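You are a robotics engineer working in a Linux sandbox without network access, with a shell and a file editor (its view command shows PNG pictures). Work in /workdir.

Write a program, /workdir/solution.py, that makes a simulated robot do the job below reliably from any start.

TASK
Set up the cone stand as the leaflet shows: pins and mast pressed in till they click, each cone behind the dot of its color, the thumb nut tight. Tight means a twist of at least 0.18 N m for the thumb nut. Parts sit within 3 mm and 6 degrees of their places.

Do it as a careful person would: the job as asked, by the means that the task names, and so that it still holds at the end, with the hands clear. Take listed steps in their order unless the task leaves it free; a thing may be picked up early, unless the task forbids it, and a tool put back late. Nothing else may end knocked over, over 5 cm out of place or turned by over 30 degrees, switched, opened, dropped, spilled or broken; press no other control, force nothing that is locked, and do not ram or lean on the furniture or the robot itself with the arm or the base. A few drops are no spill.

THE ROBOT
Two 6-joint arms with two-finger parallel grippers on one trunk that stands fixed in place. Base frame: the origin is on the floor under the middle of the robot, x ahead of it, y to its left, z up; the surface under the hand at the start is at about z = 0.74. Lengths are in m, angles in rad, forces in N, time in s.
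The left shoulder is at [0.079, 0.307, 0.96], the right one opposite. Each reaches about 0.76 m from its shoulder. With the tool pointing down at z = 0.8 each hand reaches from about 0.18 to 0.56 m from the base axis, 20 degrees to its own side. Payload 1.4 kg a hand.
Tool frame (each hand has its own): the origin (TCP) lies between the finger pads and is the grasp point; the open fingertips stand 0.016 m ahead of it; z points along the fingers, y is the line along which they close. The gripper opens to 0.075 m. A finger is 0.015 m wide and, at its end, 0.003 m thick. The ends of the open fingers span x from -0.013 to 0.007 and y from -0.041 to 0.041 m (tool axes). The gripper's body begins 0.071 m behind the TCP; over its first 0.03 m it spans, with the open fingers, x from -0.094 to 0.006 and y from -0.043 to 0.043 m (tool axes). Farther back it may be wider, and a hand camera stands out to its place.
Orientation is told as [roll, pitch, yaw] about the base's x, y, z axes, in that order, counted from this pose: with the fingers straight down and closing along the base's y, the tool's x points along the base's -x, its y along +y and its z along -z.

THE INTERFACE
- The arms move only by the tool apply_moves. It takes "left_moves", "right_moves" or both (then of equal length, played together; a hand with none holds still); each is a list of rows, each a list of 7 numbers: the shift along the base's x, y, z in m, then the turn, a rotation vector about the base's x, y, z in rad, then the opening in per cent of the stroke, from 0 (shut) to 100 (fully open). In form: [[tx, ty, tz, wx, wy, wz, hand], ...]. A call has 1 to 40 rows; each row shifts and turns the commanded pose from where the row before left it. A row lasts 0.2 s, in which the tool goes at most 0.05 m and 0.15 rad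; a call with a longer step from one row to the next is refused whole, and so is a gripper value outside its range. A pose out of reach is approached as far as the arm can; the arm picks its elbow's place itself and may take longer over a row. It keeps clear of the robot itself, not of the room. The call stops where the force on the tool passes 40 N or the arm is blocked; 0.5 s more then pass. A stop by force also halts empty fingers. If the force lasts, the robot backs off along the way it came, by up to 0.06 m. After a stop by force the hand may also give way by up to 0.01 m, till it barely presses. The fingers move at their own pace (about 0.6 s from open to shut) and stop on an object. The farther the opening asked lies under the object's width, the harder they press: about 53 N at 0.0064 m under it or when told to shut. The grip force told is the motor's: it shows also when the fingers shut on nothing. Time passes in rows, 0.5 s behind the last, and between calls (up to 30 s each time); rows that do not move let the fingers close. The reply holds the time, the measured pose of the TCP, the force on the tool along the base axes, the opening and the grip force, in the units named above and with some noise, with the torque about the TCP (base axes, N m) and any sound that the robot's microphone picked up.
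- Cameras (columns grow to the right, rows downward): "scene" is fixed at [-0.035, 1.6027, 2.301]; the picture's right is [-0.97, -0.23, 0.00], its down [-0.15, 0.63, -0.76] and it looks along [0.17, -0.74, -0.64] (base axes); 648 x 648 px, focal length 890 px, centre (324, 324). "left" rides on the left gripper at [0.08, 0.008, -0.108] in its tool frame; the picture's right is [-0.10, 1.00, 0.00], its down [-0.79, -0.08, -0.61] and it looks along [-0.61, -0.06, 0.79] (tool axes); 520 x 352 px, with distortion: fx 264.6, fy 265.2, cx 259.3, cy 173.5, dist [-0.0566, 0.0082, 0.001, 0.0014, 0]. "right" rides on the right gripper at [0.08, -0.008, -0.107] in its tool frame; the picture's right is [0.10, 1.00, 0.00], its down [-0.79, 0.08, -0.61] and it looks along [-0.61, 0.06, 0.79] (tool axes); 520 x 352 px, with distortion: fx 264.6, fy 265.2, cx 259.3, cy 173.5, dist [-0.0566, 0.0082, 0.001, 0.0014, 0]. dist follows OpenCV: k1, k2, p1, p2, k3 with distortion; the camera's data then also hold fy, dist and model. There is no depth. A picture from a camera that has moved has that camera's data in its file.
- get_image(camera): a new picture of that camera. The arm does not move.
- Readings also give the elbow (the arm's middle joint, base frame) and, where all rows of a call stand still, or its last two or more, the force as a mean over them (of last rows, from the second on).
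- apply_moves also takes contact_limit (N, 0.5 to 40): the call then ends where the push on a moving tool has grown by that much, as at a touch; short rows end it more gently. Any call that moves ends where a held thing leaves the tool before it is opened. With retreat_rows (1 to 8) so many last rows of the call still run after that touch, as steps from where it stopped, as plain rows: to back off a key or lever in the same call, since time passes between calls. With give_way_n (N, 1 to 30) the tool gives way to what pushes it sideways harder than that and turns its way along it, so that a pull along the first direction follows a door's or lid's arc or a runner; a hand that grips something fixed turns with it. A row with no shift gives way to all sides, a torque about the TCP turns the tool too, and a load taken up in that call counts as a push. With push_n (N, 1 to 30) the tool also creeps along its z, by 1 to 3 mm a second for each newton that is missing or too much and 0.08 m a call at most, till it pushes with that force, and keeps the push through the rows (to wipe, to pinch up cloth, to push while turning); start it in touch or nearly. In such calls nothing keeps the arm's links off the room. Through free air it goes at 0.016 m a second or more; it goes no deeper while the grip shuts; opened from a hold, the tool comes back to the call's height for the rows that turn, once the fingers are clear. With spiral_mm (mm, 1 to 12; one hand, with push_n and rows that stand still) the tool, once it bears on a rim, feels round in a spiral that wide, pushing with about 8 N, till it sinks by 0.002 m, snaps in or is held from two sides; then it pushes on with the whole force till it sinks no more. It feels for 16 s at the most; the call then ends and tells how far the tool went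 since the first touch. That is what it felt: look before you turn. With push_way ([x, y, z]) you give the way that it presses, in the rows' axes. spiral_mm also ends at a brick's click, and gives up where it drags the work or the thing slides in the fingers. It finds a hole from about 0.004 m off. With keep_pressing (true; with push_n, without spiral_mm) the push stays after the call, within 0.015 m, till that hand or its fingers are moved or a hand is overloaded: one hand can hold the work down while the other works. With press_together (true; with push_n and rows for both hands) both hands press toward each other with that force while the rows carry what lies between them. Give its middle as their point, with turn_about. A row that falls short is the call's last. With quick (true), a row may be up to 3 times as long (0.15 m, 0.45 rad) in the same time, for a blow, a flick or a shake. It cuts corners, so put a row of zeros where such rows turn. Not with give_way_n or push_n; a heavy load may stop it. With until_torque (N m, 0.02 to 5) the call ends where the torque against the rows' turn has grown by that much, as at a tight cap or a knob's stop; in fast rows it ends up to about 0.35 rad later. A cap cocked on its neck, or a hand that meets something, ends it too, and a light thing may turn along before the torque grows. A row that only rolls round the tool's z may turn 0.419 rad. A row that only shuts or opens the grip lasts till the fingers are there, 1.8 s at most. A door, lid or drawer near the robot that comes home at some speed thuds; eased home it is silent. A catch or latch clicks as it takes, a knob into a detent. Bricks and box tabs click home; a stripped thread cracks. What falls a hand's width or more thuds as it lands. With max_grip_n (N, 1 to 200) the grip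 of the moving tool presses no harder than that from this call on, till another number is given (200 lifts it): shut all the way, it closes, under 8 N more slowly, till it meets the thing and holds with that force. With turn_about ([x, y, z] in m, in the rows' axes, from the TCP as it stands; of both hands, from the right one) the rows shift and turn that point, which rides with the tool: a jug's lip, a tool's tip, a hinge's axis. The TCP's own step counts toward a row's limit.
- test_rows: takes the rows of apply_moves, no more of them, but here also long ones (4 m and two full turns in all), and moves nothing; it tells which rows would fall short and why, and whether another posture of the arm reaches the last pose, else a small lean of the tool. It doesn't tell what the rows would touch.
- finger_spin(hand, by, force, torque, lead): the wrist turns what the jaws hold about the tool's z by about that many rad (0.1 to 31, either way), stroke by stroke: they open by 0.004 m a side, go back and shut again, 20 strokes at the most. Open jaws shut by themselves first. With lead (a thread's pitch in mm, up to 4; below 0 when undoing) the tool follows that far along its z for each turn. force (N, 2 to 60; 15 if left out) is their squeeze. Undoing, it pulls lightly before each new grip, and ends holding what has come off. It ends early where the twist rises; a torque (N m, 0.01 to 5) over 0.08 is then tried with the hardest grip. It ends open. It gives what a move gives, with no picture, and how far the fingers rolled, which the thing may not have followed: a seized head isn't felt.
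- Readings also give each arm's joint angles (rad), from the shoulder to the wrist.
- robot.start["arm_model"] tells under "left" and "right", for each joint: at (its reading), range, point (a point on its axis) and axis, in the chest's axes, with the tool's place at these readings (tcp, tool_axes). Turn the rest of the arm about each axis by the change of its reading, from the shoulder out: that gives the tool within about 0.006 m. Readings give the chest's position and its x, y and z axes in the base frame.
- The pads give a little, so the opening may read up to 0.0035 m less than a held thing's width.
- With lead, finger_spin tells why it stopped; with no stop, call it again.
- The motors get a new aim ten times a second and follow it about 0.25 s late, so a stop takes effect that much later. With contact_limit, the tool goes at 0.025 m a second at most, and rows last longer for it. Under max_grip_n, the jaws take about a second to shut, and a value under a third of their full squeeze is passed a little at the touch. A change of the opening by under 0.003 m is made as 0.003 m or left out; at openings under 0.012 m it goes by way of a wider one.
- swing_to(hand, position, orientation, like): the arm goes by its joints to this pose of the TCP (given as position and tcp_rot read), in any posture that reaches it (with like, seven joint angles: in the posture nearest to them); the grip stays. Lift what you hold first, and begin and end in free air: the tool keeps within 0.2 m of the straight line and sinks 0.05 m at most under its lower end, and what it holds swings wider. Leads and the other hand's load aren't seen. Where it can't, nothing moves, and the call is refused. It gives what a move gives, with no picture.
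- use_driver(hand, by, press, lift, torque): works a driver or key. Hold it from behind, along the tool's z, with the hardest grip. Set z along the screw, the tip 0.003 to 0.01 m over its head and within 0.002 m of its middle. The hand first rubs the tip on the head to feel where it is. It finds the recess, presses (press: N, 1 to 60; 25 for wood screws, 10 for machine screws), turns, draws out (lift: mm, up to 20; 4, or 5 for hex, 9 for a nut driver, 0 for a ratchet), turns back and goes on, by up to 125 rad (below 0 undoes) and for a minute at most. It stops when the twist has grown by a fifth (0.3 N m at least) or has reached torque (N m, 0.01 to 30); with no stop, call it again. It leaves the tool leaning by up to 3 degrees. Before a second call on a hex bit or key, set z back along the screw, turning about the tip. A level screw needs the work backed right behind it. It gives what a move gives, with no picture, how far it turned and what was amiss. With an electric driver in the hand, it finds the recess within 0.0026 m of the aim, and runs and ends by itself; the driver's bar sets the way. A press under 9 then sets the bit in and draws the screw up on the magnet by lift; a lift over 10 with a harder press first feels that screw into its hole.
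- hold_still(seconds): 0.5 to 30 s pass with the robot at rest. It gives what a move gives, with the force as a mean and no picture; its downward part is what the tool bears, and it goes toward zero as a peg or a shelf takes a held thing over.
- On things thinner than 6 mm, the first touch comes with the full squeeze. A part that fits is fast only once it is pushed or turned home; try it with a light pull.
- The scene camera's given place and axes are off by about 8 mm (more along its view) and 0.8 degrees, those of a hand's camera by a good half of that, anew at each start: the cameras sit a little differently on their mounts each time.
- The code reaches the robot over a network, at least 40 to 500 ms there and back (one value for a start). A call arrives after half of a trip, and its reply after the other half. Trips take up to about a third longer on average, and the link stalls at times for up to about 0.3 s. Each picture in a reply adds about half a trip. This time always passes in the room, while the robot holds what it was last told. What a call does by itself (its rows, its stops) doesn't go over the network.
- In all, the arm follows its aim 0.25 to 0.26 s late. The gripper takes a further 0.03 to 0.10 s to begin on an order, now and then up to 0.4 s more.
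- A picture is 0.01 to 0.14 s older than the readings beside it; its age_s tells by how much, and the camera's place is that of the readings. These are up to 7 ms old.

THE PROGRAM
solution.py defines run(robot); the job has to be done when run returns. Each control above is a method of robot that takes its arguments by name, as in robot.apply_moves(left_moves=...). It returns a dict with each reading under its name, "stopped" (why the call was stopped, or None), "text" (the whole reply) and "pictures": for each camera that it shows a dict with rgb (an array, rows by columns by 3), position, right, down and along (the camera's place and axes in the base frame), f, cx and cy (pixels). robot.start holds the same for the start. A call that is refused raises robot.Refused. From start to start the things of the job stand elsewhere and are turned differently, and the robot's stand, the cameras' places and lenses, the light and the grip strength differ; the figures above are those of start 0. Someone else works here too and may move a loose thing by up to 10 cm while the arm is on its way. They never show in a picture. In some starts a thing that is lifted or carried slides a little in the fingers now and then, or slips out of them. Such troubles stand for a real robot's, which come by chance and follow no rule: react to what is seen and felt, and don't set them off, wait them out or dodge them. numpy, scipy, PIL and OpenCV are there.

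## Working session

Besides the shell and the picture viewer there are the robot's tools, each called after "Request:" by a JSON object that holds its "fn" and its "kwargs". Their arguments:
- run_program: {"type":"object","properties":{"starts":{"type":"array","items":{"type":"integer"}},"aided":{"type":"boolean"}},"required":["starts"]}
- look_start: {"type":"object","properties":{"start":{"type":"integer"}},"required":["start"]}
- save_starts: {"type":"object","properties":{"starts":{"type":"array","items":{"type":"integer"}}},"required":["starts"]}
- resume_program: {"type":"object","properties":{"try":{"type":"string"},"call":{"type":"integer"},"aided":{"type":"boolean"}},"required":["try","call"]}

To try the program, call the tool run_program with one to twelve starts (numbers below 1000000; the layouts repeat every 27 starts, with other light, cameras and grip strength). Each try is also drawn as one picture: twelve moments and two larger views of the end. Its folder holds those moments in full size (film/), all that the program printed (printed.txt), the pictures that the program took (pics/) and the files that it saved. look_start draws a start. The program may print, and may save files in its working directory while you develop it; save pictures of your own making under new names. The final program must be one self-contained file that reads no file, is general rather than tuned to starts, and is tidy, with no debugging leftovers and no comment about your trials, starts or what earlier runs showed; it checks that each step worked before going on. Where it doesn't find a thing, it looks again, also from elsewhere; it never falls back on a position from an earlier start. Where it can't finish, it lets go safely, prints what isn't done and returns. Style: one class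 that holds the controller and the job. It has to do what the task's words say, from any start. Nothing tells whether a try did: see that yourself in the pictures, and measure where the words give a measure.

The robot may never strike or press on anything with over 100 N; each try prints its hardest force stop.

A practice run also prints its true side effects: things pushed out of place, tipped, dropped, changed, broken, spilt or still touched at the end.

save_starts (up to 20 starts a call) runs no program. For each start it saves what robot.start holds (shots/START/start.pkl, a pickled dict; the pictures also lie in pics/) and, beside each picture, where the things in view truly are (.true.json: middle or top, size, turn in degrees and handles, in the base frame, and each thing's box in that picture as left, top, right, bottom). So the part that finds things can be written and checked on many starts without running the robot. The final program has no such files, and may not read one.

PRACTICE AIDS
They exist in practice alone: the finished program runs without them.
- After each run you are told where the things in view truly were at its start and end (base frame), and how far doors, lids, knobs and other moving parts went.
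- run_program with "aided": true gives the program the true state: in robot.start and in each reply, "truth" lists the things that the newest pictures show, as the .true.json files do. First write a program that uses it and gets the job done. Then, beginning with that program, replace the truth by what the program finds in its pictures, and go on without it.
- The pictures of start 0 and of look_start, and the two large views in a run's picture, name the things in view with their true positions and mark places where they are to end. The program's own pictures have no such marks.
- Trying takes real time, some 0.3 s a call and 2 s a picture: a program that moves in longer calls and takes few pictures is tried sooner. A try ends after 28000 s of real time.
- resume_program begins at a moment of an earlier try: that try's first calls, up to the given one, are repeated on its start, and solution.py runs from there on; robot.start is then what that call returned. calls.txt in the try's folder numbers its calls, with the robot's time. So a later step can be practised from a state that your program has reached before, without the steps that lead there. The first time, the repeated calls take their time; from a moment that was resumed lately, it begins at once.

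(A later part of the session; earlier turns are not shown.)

```bash
cd /workdir && cat src/a_*.py src/b_*.py
```

```text
"""Sets up the cone stand: pins, holders, cones, mast, guide bar and thumb nut.

The arms' readings are off by millimetres and degrees, so the hand cameras do the measuring.
Each camera is first tied to its fingers, then both arms are calibrated on the stand's base, and
every part is found by fitting its outline to the edges in a picture.  Poses are 4 x 4 matrices.
"""
import copy
import functools
import itertools
import math
import re
from types import SimpleNamespace as Record

import cv2
import numpy as np
from scipy.linalg import block_diag
from scipy.ndimage import distance_transform_edt
from scipy.spatial.transform import Rotation

MM = 0.001
DEG = math.pi / 180
UP = np.array([0.0, 0.0, 1.0])
TABLE, TRAY, RIM = 0.74, 0.748, 0.755   # heights of the table, a tray's floor and its rim

# ------------------------------------------------------------------------------------ poses


def turn(vector):
    """Rotation matrix of a rotation vector."""
    return cv2.Rodrigues(np.asarray(vector, float))[0]


def turn_of(matrix):
    """Rotation vector of a rotation matrix."""
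    return Rotation.from_matrix(matrix[:3, :3]).as_rotvec()


def pose(position=(0, 0, 0), rotation=np.eye(3)):
    result = np.eye(4)
    result[:3, :3], result[:3, 3] = rotation, position
    return result


def shift(x=0.0, y=0.0, z=0.0):
    return pose((x, y, z))


def spin(angle):
    return pose(rotation=turn(UP * angle))


def about_x(angle):
    return pose(rotation=turn((angle, 0, 0)))


def about_y(angle):
    return pose(rotation=turn((0, angle, 0)))


def on_table(x, y, yaw):
    return shift(x, y, TABLE) @ spin(yaw)


def nudge(step):
    """Pose of a six-vector: a shift and a rotation vector."""
    return pose(step[:3], turn(step[3:]))


def gap(start, end):
    """The six-vector that leads from one pose to another, in the first one's axes."""
    between = inverse(start) @ end
    return np.r_[between[:3, 3], turn_of(between)]


def inverse(frame):
    return pose(-frame[:3, 3] @ frame[:3, :3], frame[:3, :3].T)


def carry(frame, points):
    return np.asarray(points) @ frame[:3, :3].T + frame[:3, 3]


def place_of(frame):
    return frame[:3, 3]


def heading(frame):
    return math.atan2(frame[1, 0], frame[0, 0])


def tilt_of(frame):
    return math.acos(min(1.0, frame[2, 2]))


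def lies(frame):
    """Whether a pose is that of a thing on its side."""
    return tilt_of(frame) > 50 * DEG


def wrap(angle, period=2 * math.pi):
    return (angle + period / 2) % period - period / 2


def norm(vectors):
    return np.linalg.norm(vectors, axis=-1)


def unit(vectors):
    return vectors / (norm(vectors)[..., None] + 1e-12)


def skew(v):
    return np.array([[0, -v[2], v[1]], [v[2], 0, -v[0]], [-v[1], v[0], 0]])


def transport(frame):
    """Matrix that turns a six-vector in a frame's axes into one in its parent's axes."""
    rotation = frame[:3, :3]
    return np.block([[rotation, skew(frame[:3, 3]) @ rotation], [np.zeros((3, 3)), rotation]])


def spread(*sigmas):
    return np.diag(np.square(sigmas))


FINGERS_DOWN = np.diag([-1.0, 1.0, -1.0])


def hand_pose(position, yaw, lean):
    """Tool pose that faces along yaw, with the fingers leaning forward from straight down."""
    return pose(position, turn(UP * yaw) @ turn([0, -lean, 0]) @ FINGERS_DOWN)


# -------------------------------------------------------------------------------------- arm

SHOULDER_OUT, UPPER_ARM, FOREARM, WRIST = 0.02, 0.264, (0.245, 0.06), 0.074
WRIST_TO_TOOL = np.array([0.044, 0.0, 0.1663])
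TOOL_AXES = np.array([[0, 0, 1.0], [0, 1, 0], [-1, 0, 0]])
JOINT_LOW = np.array([-2.0, -1.535, 0.035, -1.535, 0.035, -2.059])
JOINT_HIGH = np.array([2.0, 2.059, 3.054, 1.535, 3.106, 2.059])
JOINT_LAG = np.array([6, 13, 10, 10, 10, 8]) * 1e-3   # how far friction keeps each joint behind
JOINT_STIFFNESS = np.array([80, 80, 80, 10, 10, 10.0])
# An arm's errors, and how large they may be: the joints' offsets, three joints' sag under the arm's
# weight, the tool's six-vector and the shoulder's shift.
ARM_ERRORS = np.r_[15, 20, 12, 50, 40, 50, 3, 3, 3, 2, 1, 3, 8, 4, 12, 30, 30, 30] * 1e-3


def shoulder(side):
    """Where the first joint's axis is; side is 1 for the right arm and -1 for the left."""
    return np.array([0.06, -0.3 * side, 0.96])


def rest_pose(side):
    return hand_pose((0.24, -0.45 * side, 1.03), -0.6 * side, 20 * DEG)


def forward(side, q):
    """Tool pose, joint places and joint axes for six joint angles."""
    first = turn((0, 0, side * q[0]))
    upper = first @ turn((0, q[1], 0))
    fore = upper @ turn((0, q[2] - math.pi / 2, 0))
    wrist = fore @ turn((0, q[3], 0))
    swung = wrist @ turn((0, 0, side * (math.pi / 2 - q[4])))
    tool = swung @ turn((side * q[5], 0, 0)) @ TOOL_AXES
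    places = np.cumsum([shoulder(side), SHOULDER_OUT * first[:, 0], UPPER_ARM * upper[:, 2],
                        fore @ (FOREARM[0], 0, FOREARM[1]), WRIST * wrist[:, 0], 0 * UP], axis=0)
    axes = np.array([side * UP, *[first[:, 1]] * 3, -side * wrist[:, 2], side * swung[:, 0]])
    return pose(places[5] + tool @ WRIST_TO_TOOL, tool), places, axes


def backward(side, tool):
    """Joint angles for a tool pose, or None if it is too far."""
    wrist = carry(tool, -WRIST_TO_TOOL) - shoulder(side)
    swing = math.atan2(wrist[1], wrist[0])
    m = turn((0, 0, -swing)) @ tool[:3, :3] @ TOOL_AXES.T
    pitch = math.atan2(-m[2, 0], m[0, 0])
    out = math.hypot(wrist[0], wrist[1]) - SHOULDER_OUT - WRIST * math.cos(pitch)
    up = wrist[2] + WRIST * math.sin(pitch)
    fore = math.hypot(*FOREARM)
    cosine = (out * out + up * up - UPPER_ARM ** 2 - fore ** 2) / (2 * UPPER_ARM * fore)
    if abs(cosine) > 1:
        return None
    bend = math.acos(cosine)
    q2 = math.atan2(out, up) - math.atan2(fore * math.sin(bend), UPPER_ARM + fore * cosine)
    q3 = bend + math.atan2(FOREARM[1], FOREARM[0])
    return np.array([side * swing, q2, q3, pitch - q2 - q3 + math.pi / 2,
                     math.pi / 2 - side * math.asin(max(-1.0, min(1.0, m[1, 0]))),
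                     side * math.atan2(-m[1, 2], m[1, 1])])


def joint_room(q):
    """How far the joints are from their ends and the elbow from being stretched."""
    if q is None:
        return -1.0
    return min((q - JOINT_LOW).min(), (JOINT_HIGH - q).min(), (q[2] - 0.4) / 3)


def lead_for(side, q, point, force):
    """How far the command must lead the soft joints for them to put a force on a point."""
    _, places, axes = forward(side, q)
    return (np.cross(point - places, force) * axes).sum(1) / JOINT_STIFFNESS


def weight_torques(q):
    """Rough torque of the arm's own weight on the shoulder, elbow and wrist."""
    fore = q[1] + q[2] - math.pi / 2
    wrist = 1.6 * math.cos(fore + q[3])
    elbow = wrist + 4.5 * math.cos(fore - 0.24)
    return np.array([elbow + 7.6 * math.sin(q[1]), elbow, wrist])


def joint_errors(errors, q):
    """True minus read joint angles."""
    return errors[:6] + np.r_[0, errors[6:9] * weight_torques(q), 0, 0]


def true_tool(side, errors, q):
    return pose(errors[15:]) @ forward(side, q + joint_errors(errors, q))[0] @ nudge(errors[9:15])


def arm_doubt(side):
    """The covariance of an arm's errors, given that straight ahead they move the TCP by little."""
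    tool = hand_pose(shoulder(side) + (0.3, 0, -0.08), 0, 0)
    q = backward(side, tool)
    slopes = np.array([place_of(true_tool(side, 1e-5 * axis, q) - tool) for axis in np.eye(18)]) / 1e-5
    return np.linalg.inv(spread(*1 / ARM_ERRORS) + slopes @ slopes.T / (3 * MM) ** 2)


def read_joints(side, errors, tool):
    """The joint readings at which the tool truly has this pose, or None."""
    true = backward(side, pose(-errors[15:]) @ tool @ inverse(nudge(errors[9:15])))
    if true is None:
        return None
    return true - joint_errors(errors, true - errors[:6])


# -------------------------------------------------------------------------------- clearance

FINGER_BALLS = 24


@functools.lru_cache(64)
def hand_balls(opening):
    """Balls (x, y, z, radius) in the tool frame that fill the fingers, gripper and camera."""
    finger = [(4, 1.5, 13, 3), (-4, 1.5, 13, 3), (3, 3, 0, 4), (-12, 3, 0, 4), (2, 5, -15, 6),
              (-25, 5, -15, 6), (-2, 9, -35, 10), (-22, 9, -35, 10), (-40, 7, -35, 8),
              (-6, 14, -58, 15), (-32, 14, -58, 15), (-58, 12, -58, 14)]
    balls = [(x, s * (y + opening / MM / 2), z, r) for x, y, z, r in finger for s in (-1, 1)]
    balls += [(x, y, -85, 20) for x in (-12, -44, -76) for y in (-28, 0, 28)]
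    balls += [(-44, 0, -125, 35), (-44, 0, -165, 38), (-95, 0, -165, 35)]
    balls += [(x, 0, -118, 9) for x in (0, 20, 40, 60)] + [(88, 0, -118, 19)]
    return np.array(balls) * MM


def block(frame, half_x, half_y, radius, low, high):
    """An upright obstacle with a rounded rectangle as its footprint."""
    return [*frame[:2, 3], heading(frame), half_x, half_y, radius, low, high]


def floor(height):
    return block(shift(0.6), 0.45, 1.2, 0.0, 0.6, height)


def clearance(balls, blocks):
    """Least distance from any of the balls to any of the blocks."""
    x, y, yaw, half_x, half_y, radius, low, high = np.asarray(blocks).T
    dx, dy, z = balls[:, :1] - x, balls[:, 1:2] - y, balls[:, 2:3]
    along = np.maximum(abs(dx * np.cos(yaw) + dy * np.sin(yaw)) - half_x, 0)
    across = np.maximum(abs(dy * np.cos(yaw) - dx * np.sin(yaw)) - half_y, 0)
    beside, above = np.hypot(along, across) - radius, np.maximum(low - z, z - high)
    outside = np.hypot(np.maximum(beside, 0), np.maximum(above, 0))
    return (outside + np.minimum(np.maximum(beside, above), 0) - balls[:, 3:]).min()


def apart(balls, others):
    """Least distance between two sets of balls."""
    return (norm(balls[:, None, :3] - others[:, :3]) - balls[:, 3:] - others[:, 3]).min()


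def limb_balls(side, q):
    """Balls along the forearm and the hand, as wide as the robot keeps its arms apart."""
    flange, places, _ = forward(side, q)
    line = [*np.linspace(places[2], places[3], 7), *np.linspace(places[4], carry(flange, (-0.044, 0, -0.09)), 4)]
    return np.c_[line, np.full(len(line), 0.075)]

# --------------------------------------------------------------------------------- pictures

def make_shot(picture, camera):
    """A picture with its lens, the camera's pose and the layers that the edge search uses."""
    rgb = np.ascontiguousarray(picture['rgb'])
    smooth = cv2.GaussianBlur(rgb.astype(np.float32), (0, 0), 0.8)
    logs = cv2.GaussianBlur(np.log(smooth + 15), (0, 0), 1.0)
    return Record(rgb=rgb, smooth=smooth, camera=camera, hidden=np.zeros(rgb.shape[:2], np.uint8),
                  slope_u=cv2.Sobel(logs, -1, 1, 0) / 8, slope_v=cv2.Sobel(logs, -1, 0, 1) / 8,
                  focal=np.array([picture['f'], picture.get('fy', picture['f'])]),
                  centre=np.array([picture['cx'], picture['cy']]),
                  lens=np.array(picture.get('dist', np.zeros(5)), float))


def project(shot, points):
    """Pixels of points; those far outside the view all land outside the picture."""
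    local = carry(inverse(shot.camera), points)
    flat = np.clip(local[..., :2] / np.maximum(local[..., 2:], 1e-3), -1.6, 1.6)
    x, y = flat[..., 0], flat[..., 1]
    k1, k2, p1, p2, k3 = shot.lens
    r = x * x + y * y
    gain = 1 + r * (k1 + r * (k2 + r * k3))
    bent = np.stack([x * gain + 2 * p1 * x * y + p2 * (r + 2 * x * x),
                     y * gain + 2 * p2 * x * y + p1 * (r + 2 * y * y)], -1)
    return bent * shot.focal + shot.centre


def rays(shot, pixels):
    matrix = np.array([[shot.focal[0], 0, shot.centre[0]], [0, shot.focal[1], shot.centre[1]],
                       [0, 0, 1]])
    flat = cv2.undistortPoints(np.reshape(pixels, (-1, 1, 2)).astype(float), matrix, shot.lens)
    return np.c_[flat[:, 0], np.ones(len(flat))] @ shot.camera[:3, :3].T


def on_level(shot, pixels, height):
    """Where the rays of pixels meet a level plane."""
    way, eye = rays(shot, pixels), place_of(shot.camera)
    return eye + way * (height - eye[2]) / np.minimum(way[:, 2:], -1e-3)


def sample(layer, pixels):
    grid = np.float32(pixels).reshape(-1, pixels.shape[-2], 2)
    values = cv2.remap(layer, grid, None, cv2.INTER_LINEAR)
    return values.reshape(pixels.shape[:-1] + layer.shape[2:])


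def in_view(shot, pixels, hidden=None):
    hidden = shot.hidden if hidden is None else hidden
    size = np.array(hidden.shape[::-1])
    index = np.clip(np.round(pixels), 0, size - 1).astype(int)
    inside = ((pixels > 3) & (pixels < size - 4)).all(-1)
    return inside & (hidden[index[..., 1], index[..., 0]] == 0)


def cover(mask, shot, points, border=2):
    """Marks the convex hull of points in a mask."""
    hull = cv2.convexHull(np.int32(np.round(project(shot, points))))
    cv2.fillConvexPoly(mask, hull, 1)
    cv2.polylines(mask, [hull], True, 1, 2 * border + 1)


# An outline is an array of rows (point, tangent, shade).  Seen from the camera, it runs
# counterclockwise round what it bounds; shade is 1 where that is darker than its surround,
# -1 where it is lighter and 0 where it may be either.

def line(start, end, count, shade=0):
    start, end = np.array(start, float), np.array(end, float)
    steps = (np.arange(count)[:, None] + 1) / (count + 1)
    return np.c_[start + steps * (end - start), np.tile([*unit(end - start), shade], (count, 1))]


def arc(centre, radius, count, shade=0, middle=0.0, half=math.pi):
    angles = middle + half * (2 * np.arange(count) + 1 - count) / count
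    out = np.c_[np.cos(angles), np.sin(angles), np.zeros(count)]
    return np.c_[centre + radius * out, np.cross(UP, out), np.full(count, shade)]


def frame_lines(centre, half_x, half_y, counts, shade=0):
    corners = centre + np.array([[1, -1, 0], [1, 1, 0], [-1, 1, 0], [-1, -1, 0]]) * (half_x, half_y, 0)
    return np.vstack([line(corners[i], corners[(i + 1) % 4], counts[i % 2], shade) for i in range(4)])


def trace(shot, frame, outline):
    """Points, pixels, outward normals and shades of an outline at a pose."""
    rows = outline(carry(inverse(frame), place_of(shot.camera)))
    points = carry(frame, rows[:, :3])
    pixels = project(shot, points)
    along = unit(project(shot, points + 1e-4 * rows[:, 3:6] @ frame[:3, :3].T) - pixels)
    return points, pixels, np.c_[-along[:, 1], along[:, 0]], rows[:, 6]


def edge_strength(shot, pixels, normals, shades):
    """0 to 1: how clearly an edge of the right direction and shade lies at each pixel."""
    du, dv = sample(shot.slope_u, pixels), sample(shot.slope_v, pixels)
    across = du * normals[:, :1] + dv * normals[:, 1:]
    along = dv * normals[:, :1] - du * normals[:, 1:]
    right_way = across.sum(-1) * shades >= 0
    return np.clip((norm(across) - 0.7 * norm(along)) * right_way / 0.08, 0, 1)


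def best_shift(views, frames, outline, offsets):
    """The pose, among all shifted by the offsets, whose outline lies best on edges in the views."""
    def scores(frame, shot, hidden):
        points, _, normals, shades = trace(shot, frame, outline)
        pixels = project(shot, points + offsets[:, None])
        seen = in_view(shot, pixels, hidden)
        return (edge_strength(shot, pixels, normals, shades) * seen).sum(1) / (
            0.7 * seen.sum(1) + 0.3 * seen.sum(1).max() + 1)

    table = np.array([sum(scores(frame, *view) for view in views) for frame in frames])
    row, column = np.unravel_index(table.argmax(), table.shape)
    return pose(offsets[column]) @ frames[row]


def grid(step, *reaches):
    axes = [np.arange(-round(reach / step), round(reach / step) + 1) * step for reach in reaches]
    return np.stack(np.meshgrid(*axes), -1).reshape(-1, len(reaches))


def find_edges(shot, pixels, normals, shades, reach):
    """Offset along each normal of the strongest edge within reach, and its contrast."""
    steps = np.arange(-reach - 1, reach + 1.01, 0.5)
    profile = sample(shot.smooth, pixels[:, None] + steps[:, None] * normals[:, None])
    rise = profile[:, 2:] - profile[:, :-2]
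    height = norm(rise) * (rise.sum(-1) * shades[:, None] >= 0)
    steps = steps[1:-1]
    peak = (height[:, 1:-1] >= height[:, :-2]) & (height[:, 1:-1] >= height[:, 2:])
    best = (peak * height[:, 1:-1] / (1 + (steps[1:-1] / reach) ** 2)).argmax(1)
    rows = np.arange(len(pixels))
    before, top, after = height[rows, best], height[rows, best + 1], height[rows, best + 2]
    offsets = steps[best + 1] + 0.25 * (before - after) / np.minimum(before - 2 * top + after, -1e-6)
    found = peak[rows, best]
    return np.where(found, offsets, 0), found * top / (profile[rows, best + 2].mean(-1) + 15)


def sighting(shot, hidden, outline, frame, lever=np.eye(6)):
    """An outline that should show at a pose in a shot; the lever turns the unknowns into its move."""
    return Record(shot=shot, hidden=hidden, outline=outline, frame=frame, lever=lever)


def adjust(sights, doubt, reaches=(5, 4, 3, 2, 2)):
    """Finds the unknowns that lay all sights' outlines on edges; doubt is their covariance before.

    Light and blur make things look a little wider or slimmer, so each sight's swell is fitted too.
    Returns the unknowns and their covariance.  Each sight is left with its fitted pose, the count of
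    its points in view, and the number and the share of those that found an edge.
    """
    size = len(doubt)
    known = block_diag(np.linalg.inv(doubt), np.eye(len(sights)) / 0.6 ** 2)
    state = np.zeros(len(known))

    def misses(k, extra=0.0):
        sight = sights[k]
        frame = sight.frame @ nudge(sight.lever @ state[:size] + extra)
        return ((project(sight.shot, carry(frame, sight.points)) - sight.goals) * sight.normals).sum(1) + state[size + k]

    for reach in reaches:
        for sight in sights:
            frame = sight.frame @ nudge(sight.lever @ state[:size])
            points, pixels, normals, shades = trace(sight.shot, frame, sight.outline)
            offsets, contrast = find_edges(sight.shot, pixels, normals, shades, reach)
            seen = in_view(sight.shot, pixels, sight.hidden)
            sight.points, sight.normals = carry(inverse(frame), points)[seen], normals[seen]
            sight.goals = (pixels + offsets[:, None] * normals)[seen]
            sight.trust = np.clip((contrast[seen] - 0.03) / 0.12, 0, 1)
        for _ in range(3):
            information, pull = known, known @ state
            for k, sight in enumerate(sights):
                miss = misses(k)
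                slopes = np.zeros((len(state), len(miss)))
                slopes[:size] = sight.lever.T @ [(misses(k, 1e-5 * axis) - miss) / 1e-5 for axis in np.eye(6)]
                slopes[size + k] = 1
                weighted = slopes * sight.trust / (1 + (3 * miss / reach) ** 2) ** 2 / 0.6 ** 2
                information, pull = information + weighted @ slopes.T, pull + weighted @ miss
            state = state - np.linalg.solve(information, pull)
            state[size:] = np.clip(state[size:], -1, 1)
    for k, sight in enumerate(sights):
        sight.count, sight.hits = len(sight.trust), int(((abs(misses(k)) < 0.8) & (sight.trust > 0.15)).sum())
        sight.share, sight.frame = sight.hits / max(sight.count, 1), sight.frame @ nudge(sight.lever @ state[:size])
    return state[:size], np.linalg.inv(information)[:size, :size]


def fit_outline(view, outline, start, doubt, reaches=(4, 3, 2, 2)):
    """Fits one outline in a view, which is a shot and the mask of what is hidden in it."""
    fit = sighting(*view, outline, start)
    fit.doubt = adjust([fit], doubt, reaches)[1]
    return fit


# ---------------------------------------------------------------------------------- gripper

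# The open fingers' outline as the left camera sees it (mm, tool frame); the right is its mirror.
FINGER_CORNERS = np.array([
    (7.5, -66.3, -63.7), (7.0, -45.0, -11.6), (7.0, -40.2, 15.8), (6.0, -37.9, 16.3),
    (-6.0, -37.4, 15.0), (-60.5, -39.7, -52.4), (-67.2, 41.2, -46.7), (-6.0, 37.4, 14.3),
    (5.6, 37.9, 16.9), (6.9, 40.2, 16.1), (7.2, 45.0, -11.9), (7.2, 62.4, -53.4),
    (8.5, 2.8, -64.3), (7.9, 27.5, -63.9)]) * MM
FINGER_EDGES = [(0, 1, 10), (1, 2, 6), (2, 3, 2), (3, 4, 3), (4, 5, 14), (6, 7, 14), (7, 8, 3),
                (8, 9, 2), (9, 10, 6), (10, 11, 10), (12, 13, 6)]
STROKE = 0.075


def finger_outline(side):
    corners = FINGER_CORNERS * (1, -side, 1)
    rows = np.vstack([line(corners[a], corners[b], count, 1) for a, b, count in FINGER_EDGES])
    rows[:, 3:6] *= side
    return lambda eye: rows


def gripper_pieces(opening):
    """Corners of convex pieces that together fill the gripper, in the tool frame."""
    tip = [(7, 0, 16.5), (7, 3, 16.5), (-6, 0, 15.5), (-6, 3, 15.5)]
    knee = [(7.5, 0, -12), (7.5, 8, -12), (-30, 0, -12), (-30, 5, -12)]
    root = [(8, 2, -53), (8, 28, -53), (8, 2, -75), (8, 30, -75), (-75, 2, -60), (-75, 30, -75)]
    pieces = [(np.array(piece) * MM + (0, opening / 2, 0)) * (1, s, 1)
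              for piece in (tip + knee, knee + root) for s in (-1, 1)]
    wide = max(0.05, opening / 2 + 0.03)
    return pieces + [np.array([(x, y, z) for x in (0.009, -0.09) for y in (-wide, wide)
                               for z in (-0.062, -0.1)])]


# ------------------------------------------------------------------------------------- base
# Its frame lies on the table under its middle; x points away from the row of dots.

BASE_HALF = (0.066, 0.146)
BASE_TOP, SOCKET_TOP = 0.021, 0.045
SLOTS = np.array([1.5, 0.5, -0.5, -1.5]) * 0.072
HOLES = np.array([(-0.016, y, BASE_TOP) for y in SLOTS])
DOTS = np.array([(-0.056, y, BASE_TOP) for y in SLOTS])
SOCKET = np.array([0.043, 0.0, SOCKET_TOP])
PLAIN = np.array([(x, y, BASE_TOP) for x in (-0.036, 0.005) for y in np.linspace(-0.13, 0.13, 9)])
BASE_EDGES = np.vstack([arc(hole, 4 * MM, 16, 1) for hole in HOLES]
                       + [arc(dot, 5.9 * MM, 20, 1) for dot in DOTS]
                       + [frame_lines(SOCKET, 6.3 * MM, 6.3 * MM, (5, 5), 1),
                          frame_lines(SOCKET, 14.9 * MM, 14.9 * MM, (6, 6))])
BASE_RIM = frame_lines(UP * BASE_TOP, *BASE_HALF, (30, 14))
# How much red, green and blue a spot of each colour takes from the base's cream.
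SPOTS = {'yellow': (0.05, 0.25, 0.97), 'green': (0.71, 0.37, 0.59), 'red': (0.2, 0.71, 0.68),
         'blue': (0.79, 0.59, 0.16), 'dark': (0.56, 0.57, 0.6)}


def base_outline(eye):
    """The base's marks and upper edges, but for those that lie close to a lower edge as seen from an eye."""
    way = eye - BASE_RIM[:, :3]
    out = (way * np.cross(BASE_RIM[:, 3:6], UP)).sum(1)
    side = BASE_TOP * out / np.hypot(out, way[:, 2]) / norm(way)
    return np.vstack([BASE_EDGES, BASE_RIM[(side < 0.0015) | (side > 0.02)]])


def base_marks(shot):
    """Small spots on a light ground: their pixels, places and colour names."""
    low = shot.smooth.min(2)
    marks = []
    for size in (15, 41):
        kernel = cv2.getStructuringElement(cv2.MORPH_RECT, (size, size))
        ground = cv2.morphologyEx(shot.smooth, cv2.MORPH_CLOSE, kernel)
        spots = np.uint8((low < 0.74 * ground.min(2)) & (shot.hidden == 0))
        count, labels, stats, middles = cv2.connectedComponentsWithStats(spots)
        for index in range(1, count):
            left, top, width, height, area = stats[index]
            if area < 6 or max(width, height) > 1.3 * size or area < 0.5 * width * height:
                continue
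            place = on_level(shot, middles[index], TABLE + BASE_TOP)[0]
            depth = carry(inverse(shot.camera), place)[2]
            if not 4 * MM < max(width, height) * depth / shot.focal[0] < 22 * MM:
                continue
            u, v = np.round(middles[index]).astype(int)
            loss = unit(1 - shot.smooth[v, u] / (ground[v, u] + 1))
            name = min(SPOTS, key=lambda key: norm(loss - SPOTS[key]))
            if all(norm(mark.pixel - middles[index]) > 3 for mark in marks):
                marks.append(Record(pixel=middles[index], place=place, colour=name))
    return marks


def find_base(shot, colours=None):
    """The base's rough pose and its dots' colours from left to right, or None.

    With the colours known, two dots are enough; without them all four have to show.
    """
    marks = base_marks(shot)
    dots = [mark for mark in marks if mark.colour != 'dark']
    if len(dots) < 2:
        return None
    places = np.array([complex(*mark.place[:2]) for mark in marks])
    model = np.array([complex(*point[:2]) for point in (*DOTS, *HOLES)])
    best = None
    for one in dots:
        for other in dots:
            slots = (0, 3) if colours is None else [colours.index(m.colour) for m in (one, other)]
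            if slots[0] >= slots[1]:
                continue
            start, end = complex(*one.place[:2]), complex(*other.place[:2])
            factor = (end - start) / (model[slots[1]] - model[slots[0]])
            if not 0.8 < abs(factor) < 1.25 or abs(np.angle(factor)) > 60 * DEG:
                continue
            apart = abs((start + factor * (model - model[slots[0]]))[:, None] - places)
            match = [marks[row.argmin()] if row.min() < 8 * MM else None for row in apart]
            names = [mark and mark.colour for mark in match[:4]]
            if colours is None and set(names) != set(SPOTS) - {'dark'}:
                continue
            names = colours or names
            pairs = [(point, mark.pixel) for point, mark, name
                     in zip((*DOTS, *HOLES), match, names + ['dark'] * 4) if mark and mark.colour == name]
            if best is None or len(pairs) > len(best[0]):
                middle = start - factor * model[slots[0]]
                best = pairs, shift(middle.real, middle.imag, TABLE) @ spin(np.angle(factor)), names
    if best is None:
        return None
    pairs, start, names = best
    points, pixels = map(np.array, zip(*pairs))
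    frame, known = start, np.linalg.inv(spread(0.05, 0.05, 0.01, 0.04, 0.04, 0.3))
    for _ in range(6):
        miss = (project(shot, carry(frame, points)) - pixels).ravel()
        slopes = np.array([(project(shot, carry(frame @ nudge(1e-5 * axis), points)) - pixels).ravel()
                           - miss for axis in np.eye(6)]) / 1e-5
        frame = frame @ nudge(-np.linalg.solve(known + slopes @ slopes.T,
                                               slopes @ miss + known @ gap(start, frame)))
    return Record(frame=frame, colours=names, marks=len(pairs))
```

```bash
cd /workdir && cat src/c_*.py
```

```text
# ------------------------------------------------------------------------------------ parts
# A part's frame lies in the middle of its underside, with z up; the bar runs along its y.

# The stacked convex pieces of each kind: half x, half y, lower and upper radius, low, high (mm).
SHAPES = {'pin': [(0, 0, 4, 4, 0, 12), (0, 0, 6, 6, 12, 79), (0, 0, 6, 4, 79, 82)],
          'mast': [(6, 6, 0, 0, 0, 169), (0, 0, 2.8, 2.8, 169, 190)],
          'holder': [(0, 0, 26.5, 26.5, 0, 3.7), (0, 0, 21.2, 17.6, 3.7, 30)],
          'cone': [(0, 0, 27.3, 20.4, 9, 75), (0, 0, 14.3, 14.3, 75, 86)],
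          'bar': [(11, 122, 0, 0, 0, 16)],
          'nut': [(0, 0, 11.8, 11.8, 0, 15)],
          'rack': [(15, 115, 0, 0, 0, 16)],
          'block': [(20, 20, 0, 0, 0, 30)],
          'base': [(66, 146, 0, 0, 0, 21)],
          'socket': [(15, 15, 0, 0, 0, 24)]}
# Circles on a kind's top: y, radius (mm) and shade.
RINGS = {'pin': [(0, 4, -1)], 'holder': [(0, 6.7, 1)], 'cone': [(0, 11.9, 1)], 'nut': [(0, 3.5, 1), (0, 11.85, 0)],
         'bar': [(y, 5, -1) for y in (-108, -36, 36, 108)] + [(0, 3.3, 1)],
         'rack': [(y, 4.4, 1) for y in (-90, -30, 30, 90)]}
SHADES = {'holder': 1, 'nut': 1}
SUNK = {('pin', 'rack'): 11.9, ('pin', 'base'): 11.9, ('mast', 'rack'): 30, ('mast', 'base'): 24}
RACK_SEATS = {'pin': [shift(0, y, 0.004) for y in (0.09, 0.03, -0.03, -0.09)], 'mast': [shift(0.08, 0.03)]}


def piece_corners(half_x, half_y, lower, upper, low, high):
    count = 32 if lower else 4
    angles = (np.arange(count) + 0.5) * 2 * math.pi / count
    out = np.c_[np.cos(angles), np.sin(angles)]
    return np.vstack([np.c_[np.sign(out) * (half_x, half_y) + radius * out, np.full(count, z)]
                      for radius, z in ((lower, low), (upper, high))]) * MM


def creases(piece, eye, spacing):
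    """The edges between two faces of a box that both show well from an eye."""
    middle, half = piece.mean(0), np.ptp(piece, axis=0) / 2
    corner, beyond = middle + np.sign(eye - middle) * half, abs(eye - middle) - half
    rows = []
    for along, one, two in ((0, 1, 2), (1, 0, 2), (2, 0, 1)):
        if min(beyond[one] * half[two], beyond[two] * half[one]) > 0.75 * spacing * norm(corner - eye):
            end = corner - 2 * (corner - middle) * np.eye(3)[along]
            rows.append(line(corner, end, int(norm(np.cross(end - corner, unit(corner + end - 2 * eye))) / spacing)))
    return rows


def silhouette(kind):
    """The outline of a kind as seen from an eye: its rings, and its pieces' rims and creases."""
    pieces = [piece_corners(*piece) for piece in SHAPES[kind]]
    if kind == 'nut':    # it is wider between its chamfers
        pieces = [np.vstack(pieces + [piece_corners(0, 0, 12.6, 12.6, 1.2, 13.8)])]
    top = SHAPES[kind][-1][-1] * MM

    def outline(eye):
        ahead = unit(UP * top / 2 - eye)
        across = unit(np.cross(ahead, (0.123, 0.456, 0.789)))
        spacing = norm(UP * top / 2 - eye) / 130

        def flat(points):
            return (points - eye) @ np.c_[np.cross(ahead, across), across] / np.maximum(
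                (points - eye) @ ahead, 1e-3)[:, None]

        rims = [piece[cv2.convexHull(np.float32(100 * flat(piece)), returnPoints=False)[:, 0]]
                for piece in pieces]
        rings = [(np.array([0, y * MM, top]), radius * MM, shade) for y, radius, shade in RINGS.get(kind, ())
                 if eye[2] - top > 0.15 * norm(eye)]
        rows = [arc(centre, radius, int(5 * radius / spacing) + 1, shade) for centre, radius, shade in rings]
        rows += [row for piece in pieces if len(piece) == 8 for row in creases(piece, eye, spacing)]
        for rim in rims:
            edges = np.roll(rim, -1, 0) - rim
            lengths = norm(np.cross(edges, unit(rim - eye)))
            ends = np.cumsum(lengths)
            at = np.arange(spacing / 2, ends[-1], spacing)
            index = np.searchsorted(ends, at)
            points = rim[index] + edges[index] * (1 - (ends[index] - at) / lengths[index])[:, None]
            free = np.minimum(ends[index] - at, at - ends[index] + lengths[index]) > (
                0.5 * spacing * (len(rim) < 9))
            for centre, radius, _ in rings:
                free &= norm(points - centre) > 1.05 * radius
            for other in rims:
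                if other is not rim:
                    walls = unit(np.cross(other - eye, np.roll(other, -1, 0) - eye))
                    free &= ((points - eye) @ walls.T).max(1) > 0.4 * spacing
            rows.append(np.c_[points, unit(edges[index]), np.full(len(at), SHADES.get(kind, 0))][free])
        return np.vstack(rows)

    return outline


def filling(kind):
    """Balls (x, y, z, radius) that fill a kind."""
    balls = []
    for half_x, half_y, radius, _, low, high in SHAPES[kind]:
        size = min(half_x + radius, (high - low) / 2, 12)
        inner = piece_corners(max(half_x - size, 0), 0, max(radius - size, 1e-3), 0, 0, 0)[:32:4] / MM
        balls += [(x, y + along, z, size) for x, y, _ in np.unique(inner.round(1) + 0.0, axis=0)
                  for along in np.linspace(-1, 1, 1 + half_y // 10) * max(half_y - size, 0)
                  for z in np.linspace(low + size, high - size, max(1, int((high - low) / size / 1.5)))]
    return np.array(balls) * MM


OUTLINES = {kind: silhouette(kind) for kind in SHAPES}
HULLS = {kind: np.vstack([piece_corners(*piece) for piece in SHAPES[kind]]) for kind in SHAPES}
BALLS = {kind: filling(kind) for kind in SHAPES}


class Part:
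    """A thing of the job.  It lies loose, sits in a parent or is held by a hand."""

    def __init__(self, kind, colour=None, parent=None, seat=None):
        self.kind, self.colour, self.done = kind, colour, False
        self.frame, self.last = None, (0.4, 0.0, TABLE)    # no frame: it is lost
        self.parent, self.seat = parent, seat              # seat: its pose in the parent's frame
        self.place, self.moves, self.refits = None, 0, 0   # place: the one that it has gone into
        self.hand, self.grip = None, None                  # grip: its pose in the tool's frame
        self.hold, self.doubt = None, None                 # the grip without the arm's error, its covariance
        self.holds, self.origin = [], None                 # the first grip, squared and not; the tool's pose then

    @property
    def middle(self):
        return carry(self.frame, UP * MIDDLES.get(self.kind, 0) * MM)

    @property
    def fallen(self):
        """Whether it is a pin, the mast or a cone that has fallen over."""
        return self.kind in FALLEN and lies(self.frame)

    @property
    def overturned(self):
        """Whether it is the bar, lying on its edge or its back."""
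        return self.kind == 'bar' and lies(self.frame)

    @property
    def stance(self):
        """The frame, in its own, that it is taken by; for an overturned bar, that of an upright one in its stead."""
        if not self.overturned:
            return np.eye(4)
        quarters = round(math.atan2(self.frame[2, 0], self.frame[2, 2]) / (90 * DEG))
        return self.rolled(quarters * 90 * DEG) @ shift(z=quarters % 2 * 3 * MM)

    @property
    def wide(self):
        """How far the fingers open for it; less for a fallen rod, which may lie close to something."""
        return GRIPS[self.kind].wide - 0.012 * (self.fallen and self.kind in RACK_SEATS)

    def rolled(self, angle):
        """A turn about its own y through its middle: it rolls the bar over, and swaps a fallen part's ends."""
        middle = shift(z=MIDDLES.get(self.kind, 0) * MM)
        return middle @ about_y(angle) @ inverse(middle)


def outline_of(part, sunk=None):
    """A part's outline without what is sunk in its parent."""
    sunk = SUNK.get((part.kind, part.parent and part.parent.kind), -1) * MM if sunk is None else sunk
    return lambda eye: (lambda rows: rows[rows[:, 2] >= sunk])(OUTLINES[part.kind](eye))


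def balls_at(frame, balls):
    return np.c_[carry(frame, balls[:, :3]), balls[:, 3]]


def blocks_of(part):
    if lies(part.frame):
        return [block(shift(x, y), 0, 0, radius, z - radius, z + radius)
                for x, y, z, radius in balls_at(part.frame, BALLS[part.kind])]
    blocks = []
    for half_x, half_y, radius, _, low, high in np.array(SHAPES[part.kind]) * MM:
        middle = part.frame @ shift(z=(low + high) / 2)
        rise = (high - low) / 2 + abs(middle[2, :2]) @ (half_x + radius, half_y + radius)
        blocks.append(block(middle, half_x, half_y, radius, middle[2, 3] - rise, middle[2, 3] + rise))
    return blocks


# ---------------------------------------------------------------------------------- finding

# Against the base's cream: log of red and of blue over green, tolerance, least and most green.
TINTS = {'dark': (-0.04, 0.12, 0.2, 0.0, 0.42), 'wood': (0.27, -0.12, 0.18, 0.1, 0.62),
         'teal': (-0.75, 0.1, 0.35, 0.2, 1.2), 'yellow': (0.24, -1.15, 0.55, 0.2, 1.0),
         'green': (-0.67, -0.44, 0.33, 0.15, 0.9), 'red': (1.15, 0.1, 0.6, 0.05, 0.6),
         'blue': (-0.58, 0.6, 0.33, 0.1, 0.7), 'steel': (-0.03, 0.095, 0.055, 0.42, 3.0)}
# For each kind: its tint, and the height, half x, half y and radius of its middle section (mm).
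SECTIONS = {'holder': ('dark', 14, 0, 0, 20), 'nut': ('dark', 11, 0, 0, 11), 'cone': (None, 35, 0, 0, 22),
            'bar': ('teal', 15, 9, 120, 0), 'rack': ('wood', 16, 13, 113, 0)}
# The same for the kinds that can fall over, as they lie along y; how far up them that middle is; and their poses then.
FALLEN_SECTIONS = {'cone': (None, 24, 20, 30, 3), 'pin': ('steel', 6, 4, 38, 0), 'mast': ('steel', 6, 4, 82, 0)}
MIDDLES = {'cone': 42, 'pin': 45.5, 'mast': 84.5, 'bar': 8}
FALLEN = {kind: shift(z=FALLEN_SECTIONS[kind][1] * MM) @ about_x(-tilt * DEG) @ shift(z=-MIDDLES[kind] * MM)
          for kind, tilt in (('cone', 95.5), ('pin', 90), ('mast', 90))}
# The bar on its edge, and tipped from there so far that it falls upright.
ON_EDGE, TIPPED = (shift(z=height * MM) @ about_y(angle * DEG) @ shift(z=-MIDDLES['bar'] * MM)
                   for height, angle in ((11, 90), (17, 40)))
TRAY_HALF, CELL = 0.13, 0.004
CELLS = np.stack(np.meshgrid(np.arange(0.1, 0.86, CELL), np.arange(-0.76, 0.76, CELL), indexing='ij'), -1)


def square(size):
    return np.ones((size, size), np.uint8)


def tint_mask(shot, tint):
    red, blue, tolerance, least, most = TINTS[tint]
    r, g, b = np.moveaxis((shot.smooth + 1) / shot.hand.cream, 2, 0)
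    near = np.hypot(np.log(r / g) - red, np.log(b / g) - blue) < tolerance
    return np.float32(near & (g > least) & (g < most))


def best_patches(layer, half_x, half_y, radius, yaws, count):
    """Level poses, best first, where a map of the cells shows a rounded rectangle."""
    def outside(points, yaw):
        return norm(np.maximum(abs(points @ spin(yaw)[:2, :2]) - (half_x, half_y), 0)) - radius

    size, scores = int((math.hypot(half_x, half_y) + radius) / CELL) + 6, []
    for yaw in yaws:
        out = outside(np.moveaxis(np.mgrid[-size:size + 1, -size:size + 1], 0, 2) * CELL, yaw)
        inside, around = out <= 0, (out > 2 * CELL) & (out < 5 * CELL)
        scores.append(cv2.filter2D(np.float32(layer), -1, inside / inside.sum() - 0.6 * around / around.sum()))
    best, frames = np.max(scores, 0), []
    while len(frames) < count and best.max() > 0.25:
        i, j = np.unravel_index(best.argmax(), best.shape)
        frames.append(shift(*CELLS[i, j]) @ spin(yaws[np.argmax([s[i, j] for s in scores])]))
        best[outside(CELLS - CELLS[i, j], heading(frames[-1])) < (half_x + radius) / 2] = 0
    return frames


def tint_map(views, heights, tint):
    """For each cell, the share of the views that show a tint at its height."""
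    points, votes, sights = np.dstack([CELLS, heights]), 0, 0
    for shot, hidden in views:
        pixels = project(shot, points)
        weight = in_view(shot, pixels, hidden) / norm(points - place_of(shot.camera)) ** 2
        votes, sights = votes + weight * sample(tint_mask(shot, tint), pixels), sights + weight
    return np.float32(votes / (sights + 0.3))


def likely_places(views, ground, allowed, tint, section):
    """Poses on a map of the ground's heights, best first, where the views agree on a patch of a tint and size."""
    height, half_x, half_y, radius = np.array(section) * MM
    layer = tint_map(views, ground + height, tint) * allowed
    yaws = np.arange(-90, 90, 4 if half_y else 180) * DEG
    frames = best_patches(layer, half_x, half_y, radius, yaws, 1 if tint == 'steel' else 4)
    return [shift(z=on_map(ground, place_of(frame))) @ frame for frame in frames]


def sight_of(shot, hidden, outline, frame):
    """How well an outline at a pose shows in a shot: its visible points times their share."""
    if carry(inverse(shot.camera), place_of(frame))[2] < 0.02:
        return 0.0
    seen = in_view(shot, trace(shot, frame, outline)[1], hidden)
    return seen.sum() * seen.mean()


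def match(view, outline, frame, offsets, doubt):
    """Fits an outline in a view, starting at the best of the shifted poses."""
    start = best_shift([view], [frame], outline, offsets)
    return fit_outline(view, outline, start, doubt, (5, 4, 3, 2, 2))


def evidence(sights, own, rival):
    """How well fitted outlines lie on edges after one move, counting only where they would not after a rival one."""
    total = 0.0
    for sight in sights:
        _, pixels, normals, shades = trace(sight.shot, sight.frame @ own, sight.outline)
        distinct = norm(pixels[:, None] - trace(sight.shot, sight.frame @ rival, sight.outline)[1]).min(1) > 2
        offsets, contrast = find_edges(sight.shot, pixels, normals, shades, 2)
        total += (((contrast > 0.06) & (abs(offsets) < 1.2)) - 0.4) @ (distinct & in_view(sight.shot, pixels, sight.hidden))
    return total


def fuse(fits):
    """One pose from fits in several shots, whose cameras are each a little off."""
    fits = sorted(fits, key=lambda fit: -fit.share)
    best, information, pull = fits[0], 0, 0
    for fit in fits:
        if fit.share >= 0.7 * best.share and norm(gap(best.frame, fit.frame)[:3]) < 0.02:
            lever = transport(inverse(fit.frame) @ fit.shot.camera)
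            weight = np.linalg.inv(4 * fit.doubt + lever @ spread(*[0.002] * 3, *[0.01] * 3) @ lever.T)
            information, pull = information + weight, pull + weight @ gap(best.frame, fit.frame)
    return Record(frame=best.frame @ nudge(np.linalg.solve(information, pull)),
                  share=np.mean([fit.share for fit in fits[:2]]))


def ground_colours(views):
    """The ground's brightness and warmth in each cell, as logarithms."""
    points = np.dstack([CELLS, np.full(CELLS.shape[:2], TRAY)])
    layers = []
    for shot, hidden in views:
        pixels = project(shot, points)
        red, green, blue = np.moveaxis(np.log((sample(shot.smooth, pixels) + 1) / shot.hand.cream), 2, 0)
        layers.append(np.ma.array([green, red - blue], mask=[~in_view(shot, pixels, hidden)] * 2))
    middle = np.ma.median(np.ma.stack(layers), 0)
    nearest = tuple(distance_transform_edt(np.ma.getmaskarray(middle[0]), return_indices=True)[1])
    return np.dstack([cv2.medianBlur(np.float32(layer.data[nearest]), 5) for layer in middle])


def ground_map(colours, base):
    """The trays' poses and, for each cell, whether it is bare table and whether it is in a tray."""
    around = carry(base, frame_lines(0 * UP, 0.095, 0.16, (20, 10))[:, :3])
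    light, warmth = np.moveaxis(colours - np.median(on_map(colours, around), 0), 2, 0)
    trays = best_patches(warmth < -0.18, TRAY_HALF, TRAY_HALF, 0, np.arange(-30, 31) * DEG, 2)
    points = np.dstack([CELLS, np.zeros(CELLS.shape[:2])])
    out = np.min([np.ones(light.shape)] + [abs(carry(inverse(tray), points)[..., :2]).max(-1) - TRAY_HALF
                                           for tray in trays], 0)
    alike, steps = np.exp(-(light / 0.4) ** 2 - (warmth / 0.1) ** 2), []
    for slope in np.linspace(-0.2, 0.2, 41):
        depth = CELLS[..., 0] + slope * CELLS[..., 1]
        for edge in np.arange(0.13, base[0, 3] - 0.04, CELL):
            band = (abs(depth - edge) < 4 * CELL) & (abs(CELLS[..., 1]) < 0.5) & (out > 0.01)
            steps.append(((alike[band] - 0.4) @ np.sign(depth[band] - edge), slope, edge))
    _, slope, edge = max(steps)
    bare = (abs(warmth) < 0.075) & (CELLS[..., 0] + slope * CELLS[..., 1] > edge) & (out > 0.008)
    return trays, bare, out < 0


def rim_blocks(tray):
    return [block(tray @ spin(k * math.pi / 2) @ shift(TRAY_HALF + 2 * MM), 2 * MM, TRAY_HALF, 0, TABLE, RIM)
            for k in range(4)]


def on_map(layer, points):
    index = np.clip(np.round((points[..., :2] - CELLS[0, 0]) / CELL), 0, np.array(layer.shape[:2]) - 1).astype(int)
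    return layer[index[..., 0], index[..., 1]]


def clutter_blocks(known, behind):
    """Blocks along the rims of whatever hides the ground behind a line, such as the leaflet."""
    inner = cv2.erode(cv2.morphologyEx(np.uint8(~known), cv2.MORPH_OPEN, square(9)), square(7))
    rim = (inner > cv2.erode(inner, square(13))) & (CELLS[..., 0] > behind)
    return [block(shift(x, y), 0, 0, 0.02, TABLE, TABLE + 0.17) for x, y in CELLS[::6, ::6][rim[::6, ::6]]
            if math.hypot(x - 0.06, abs(y) - 0.3) < 0.8]


# ----------------------------------------------------------------------------------- grasps

def grip_spec(height, ahead, width, wide, lift, force, weight, leans, azimuths=range(0, 360, 15), turns=None):
    """How a kind is held.

    The pads' middle lies at a height on it and ahead of the TCP; the fingers open wide, close to
    its width and lift it (all in mm).  The first of the leans is the best.  The hand may face along
    the azimuths in its frame, and it fits its place at the turns (all in degrees).
    """
    return Record(height=height * MM, ahead=ahead * MM, width=width * MM, wide=wide * MM, lift=lift * MM,
                  force=force, weight=weight, leans=leans, azimuths=azimuths, turns=turns or azimuths)


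GRIPS = {'pin': grip_spec(62, 0, 11.5, 38, 24, 60, 0.1, (25, 18, 32, 38, 44, 50)),
         'holder': grip_spec(27, 0, 39, 54, 25, 30, 0.15, (12, 3, 20, 28, 35, 41, 46)),
         'cone': grip_spec(66, 0, 45, 66, 25, 20, 0.3, (15, 5, 23, 30, 36, 42, 48)),
         'mast': grip_spec(140, 0, 11.5, 38, 44, 60, 0.55, (18, 10, 25, 31, 37, 43, 49), range(0, 360, 90)),
         'bar': grip_spec(12, 9, 22, 36, 30, 40, 0.3, (15, 5, 23, 30, 35, 40, 44), (90, 270), (0, 180)),
         'nut': grip_spec(11.5, 9, 25, 42, 30, 28, 0.05, (20, 12, 26, 32, 38, 44)),
         'socket': grip_spec(17, 4, 30, 56, 0, 50, 0.0, (20, 10, 28, 35, 41, 47), (0,))}
# Further grips, good only for fetching a part from where it is hard to reach: the lean (degrees), and how
# far past the part's middle the pads lie (mm).
BACKWARD = [(lean, 0) for lean in (-10, -18, -26, -34)]
FETCHING = {'holder': BACKWARD + [(41, -9), (46, -9), (50, -9), (54, -9)], 'cone': BACKWARD + [(54, 0), (54, -9), (62, -9)],
            'bar': [(-8, 0), *itertools.product((-8, 5, 20, 35), (-90, -45, 45, 90))], 'nut': BACKWARD + [(48, 0)]}
# Leans against a fallen part's own axis: those that it can be stood up with, and those good only for fetching it.
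RIGHTING, LEVEL = (56, 50, 62, 68, -44, -50, -56), (75, 90, 105, 120, 135, -65, -80, -95, -110, -125)
HOVER = 0.012
# Where a part is tried, one after the other, against where it should fit: x, y and yaw on a widening spiral.
PECKS = [np.array([0.6 * MM * k ** 0.5 * math.cos(2.4 * k), 0.6 * MM * k ** 0.5 * math.sin(2.4 * k),
                   2.5 * DEG * math.sin(1.1 * k)]) for k in (0, 0, *range(19))]


def plain_grip(part, lean, past=0):
    """A part's pose in the frame of a tool that holds it with a lean (degrees), past its middle (mm)."""
    spec = GRIPS[part.kind]
    return inverse(part.stance @ spin(spec.azimuths[0] * DEG) @ hand_pose((past * MM, 0, spec.height), 0, lean * DEG)
                   @ shift(z=-spec.ahead))


def between_pads(part, grip):
    """A part's pose in the tool's frame after the closing pads have squared and centred it."""
    height, grip = shift(z=GRIPS[part.kind].height), grip @ part.stance
    point, up = carry(grip, place_of(height)) * (1, 0, 1), unit(grip[:3, 2] * (1, 0, 1))
    across = unit(np.cross(up, grip[:3, 0]))
    if SHAPES[part.kind][0][0]:
        across = max((0, 1, 0), (0, -1, 0), np.cross(up, (0, 1, 0)), np.cross(up, (0, -1, 0)), key=across.dot)
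    return pose(point, np.c_[np.cross(across, up), across, up]) @ inverse(part.stance @ height)


def new_place(kind, parent, seat, entry=0, free=0, deep=0, lookouts=0, slack=3, colour=None):
    """Where a part goes: a seat in its parent's frame, or in the robot's for no parent.

    Counted from its seat up, the part first meets its counterpart at entry, stops sliding freely at
    free, and is safely in below deep.  The other hand watches from so many lookouts while it is
    lined up to within the slack (all in mm).
    """
    return Record(kind=kind, parent=parent, seat=seat, entry=entry * MM, free=free * MM, deep=deep * MM,
                  lookouts=lookouts, slack=slack * MM, colour=colour)


def place_frame(place):
    return place.seat if place.parent is None else place.parent.frame @ place.seat
```

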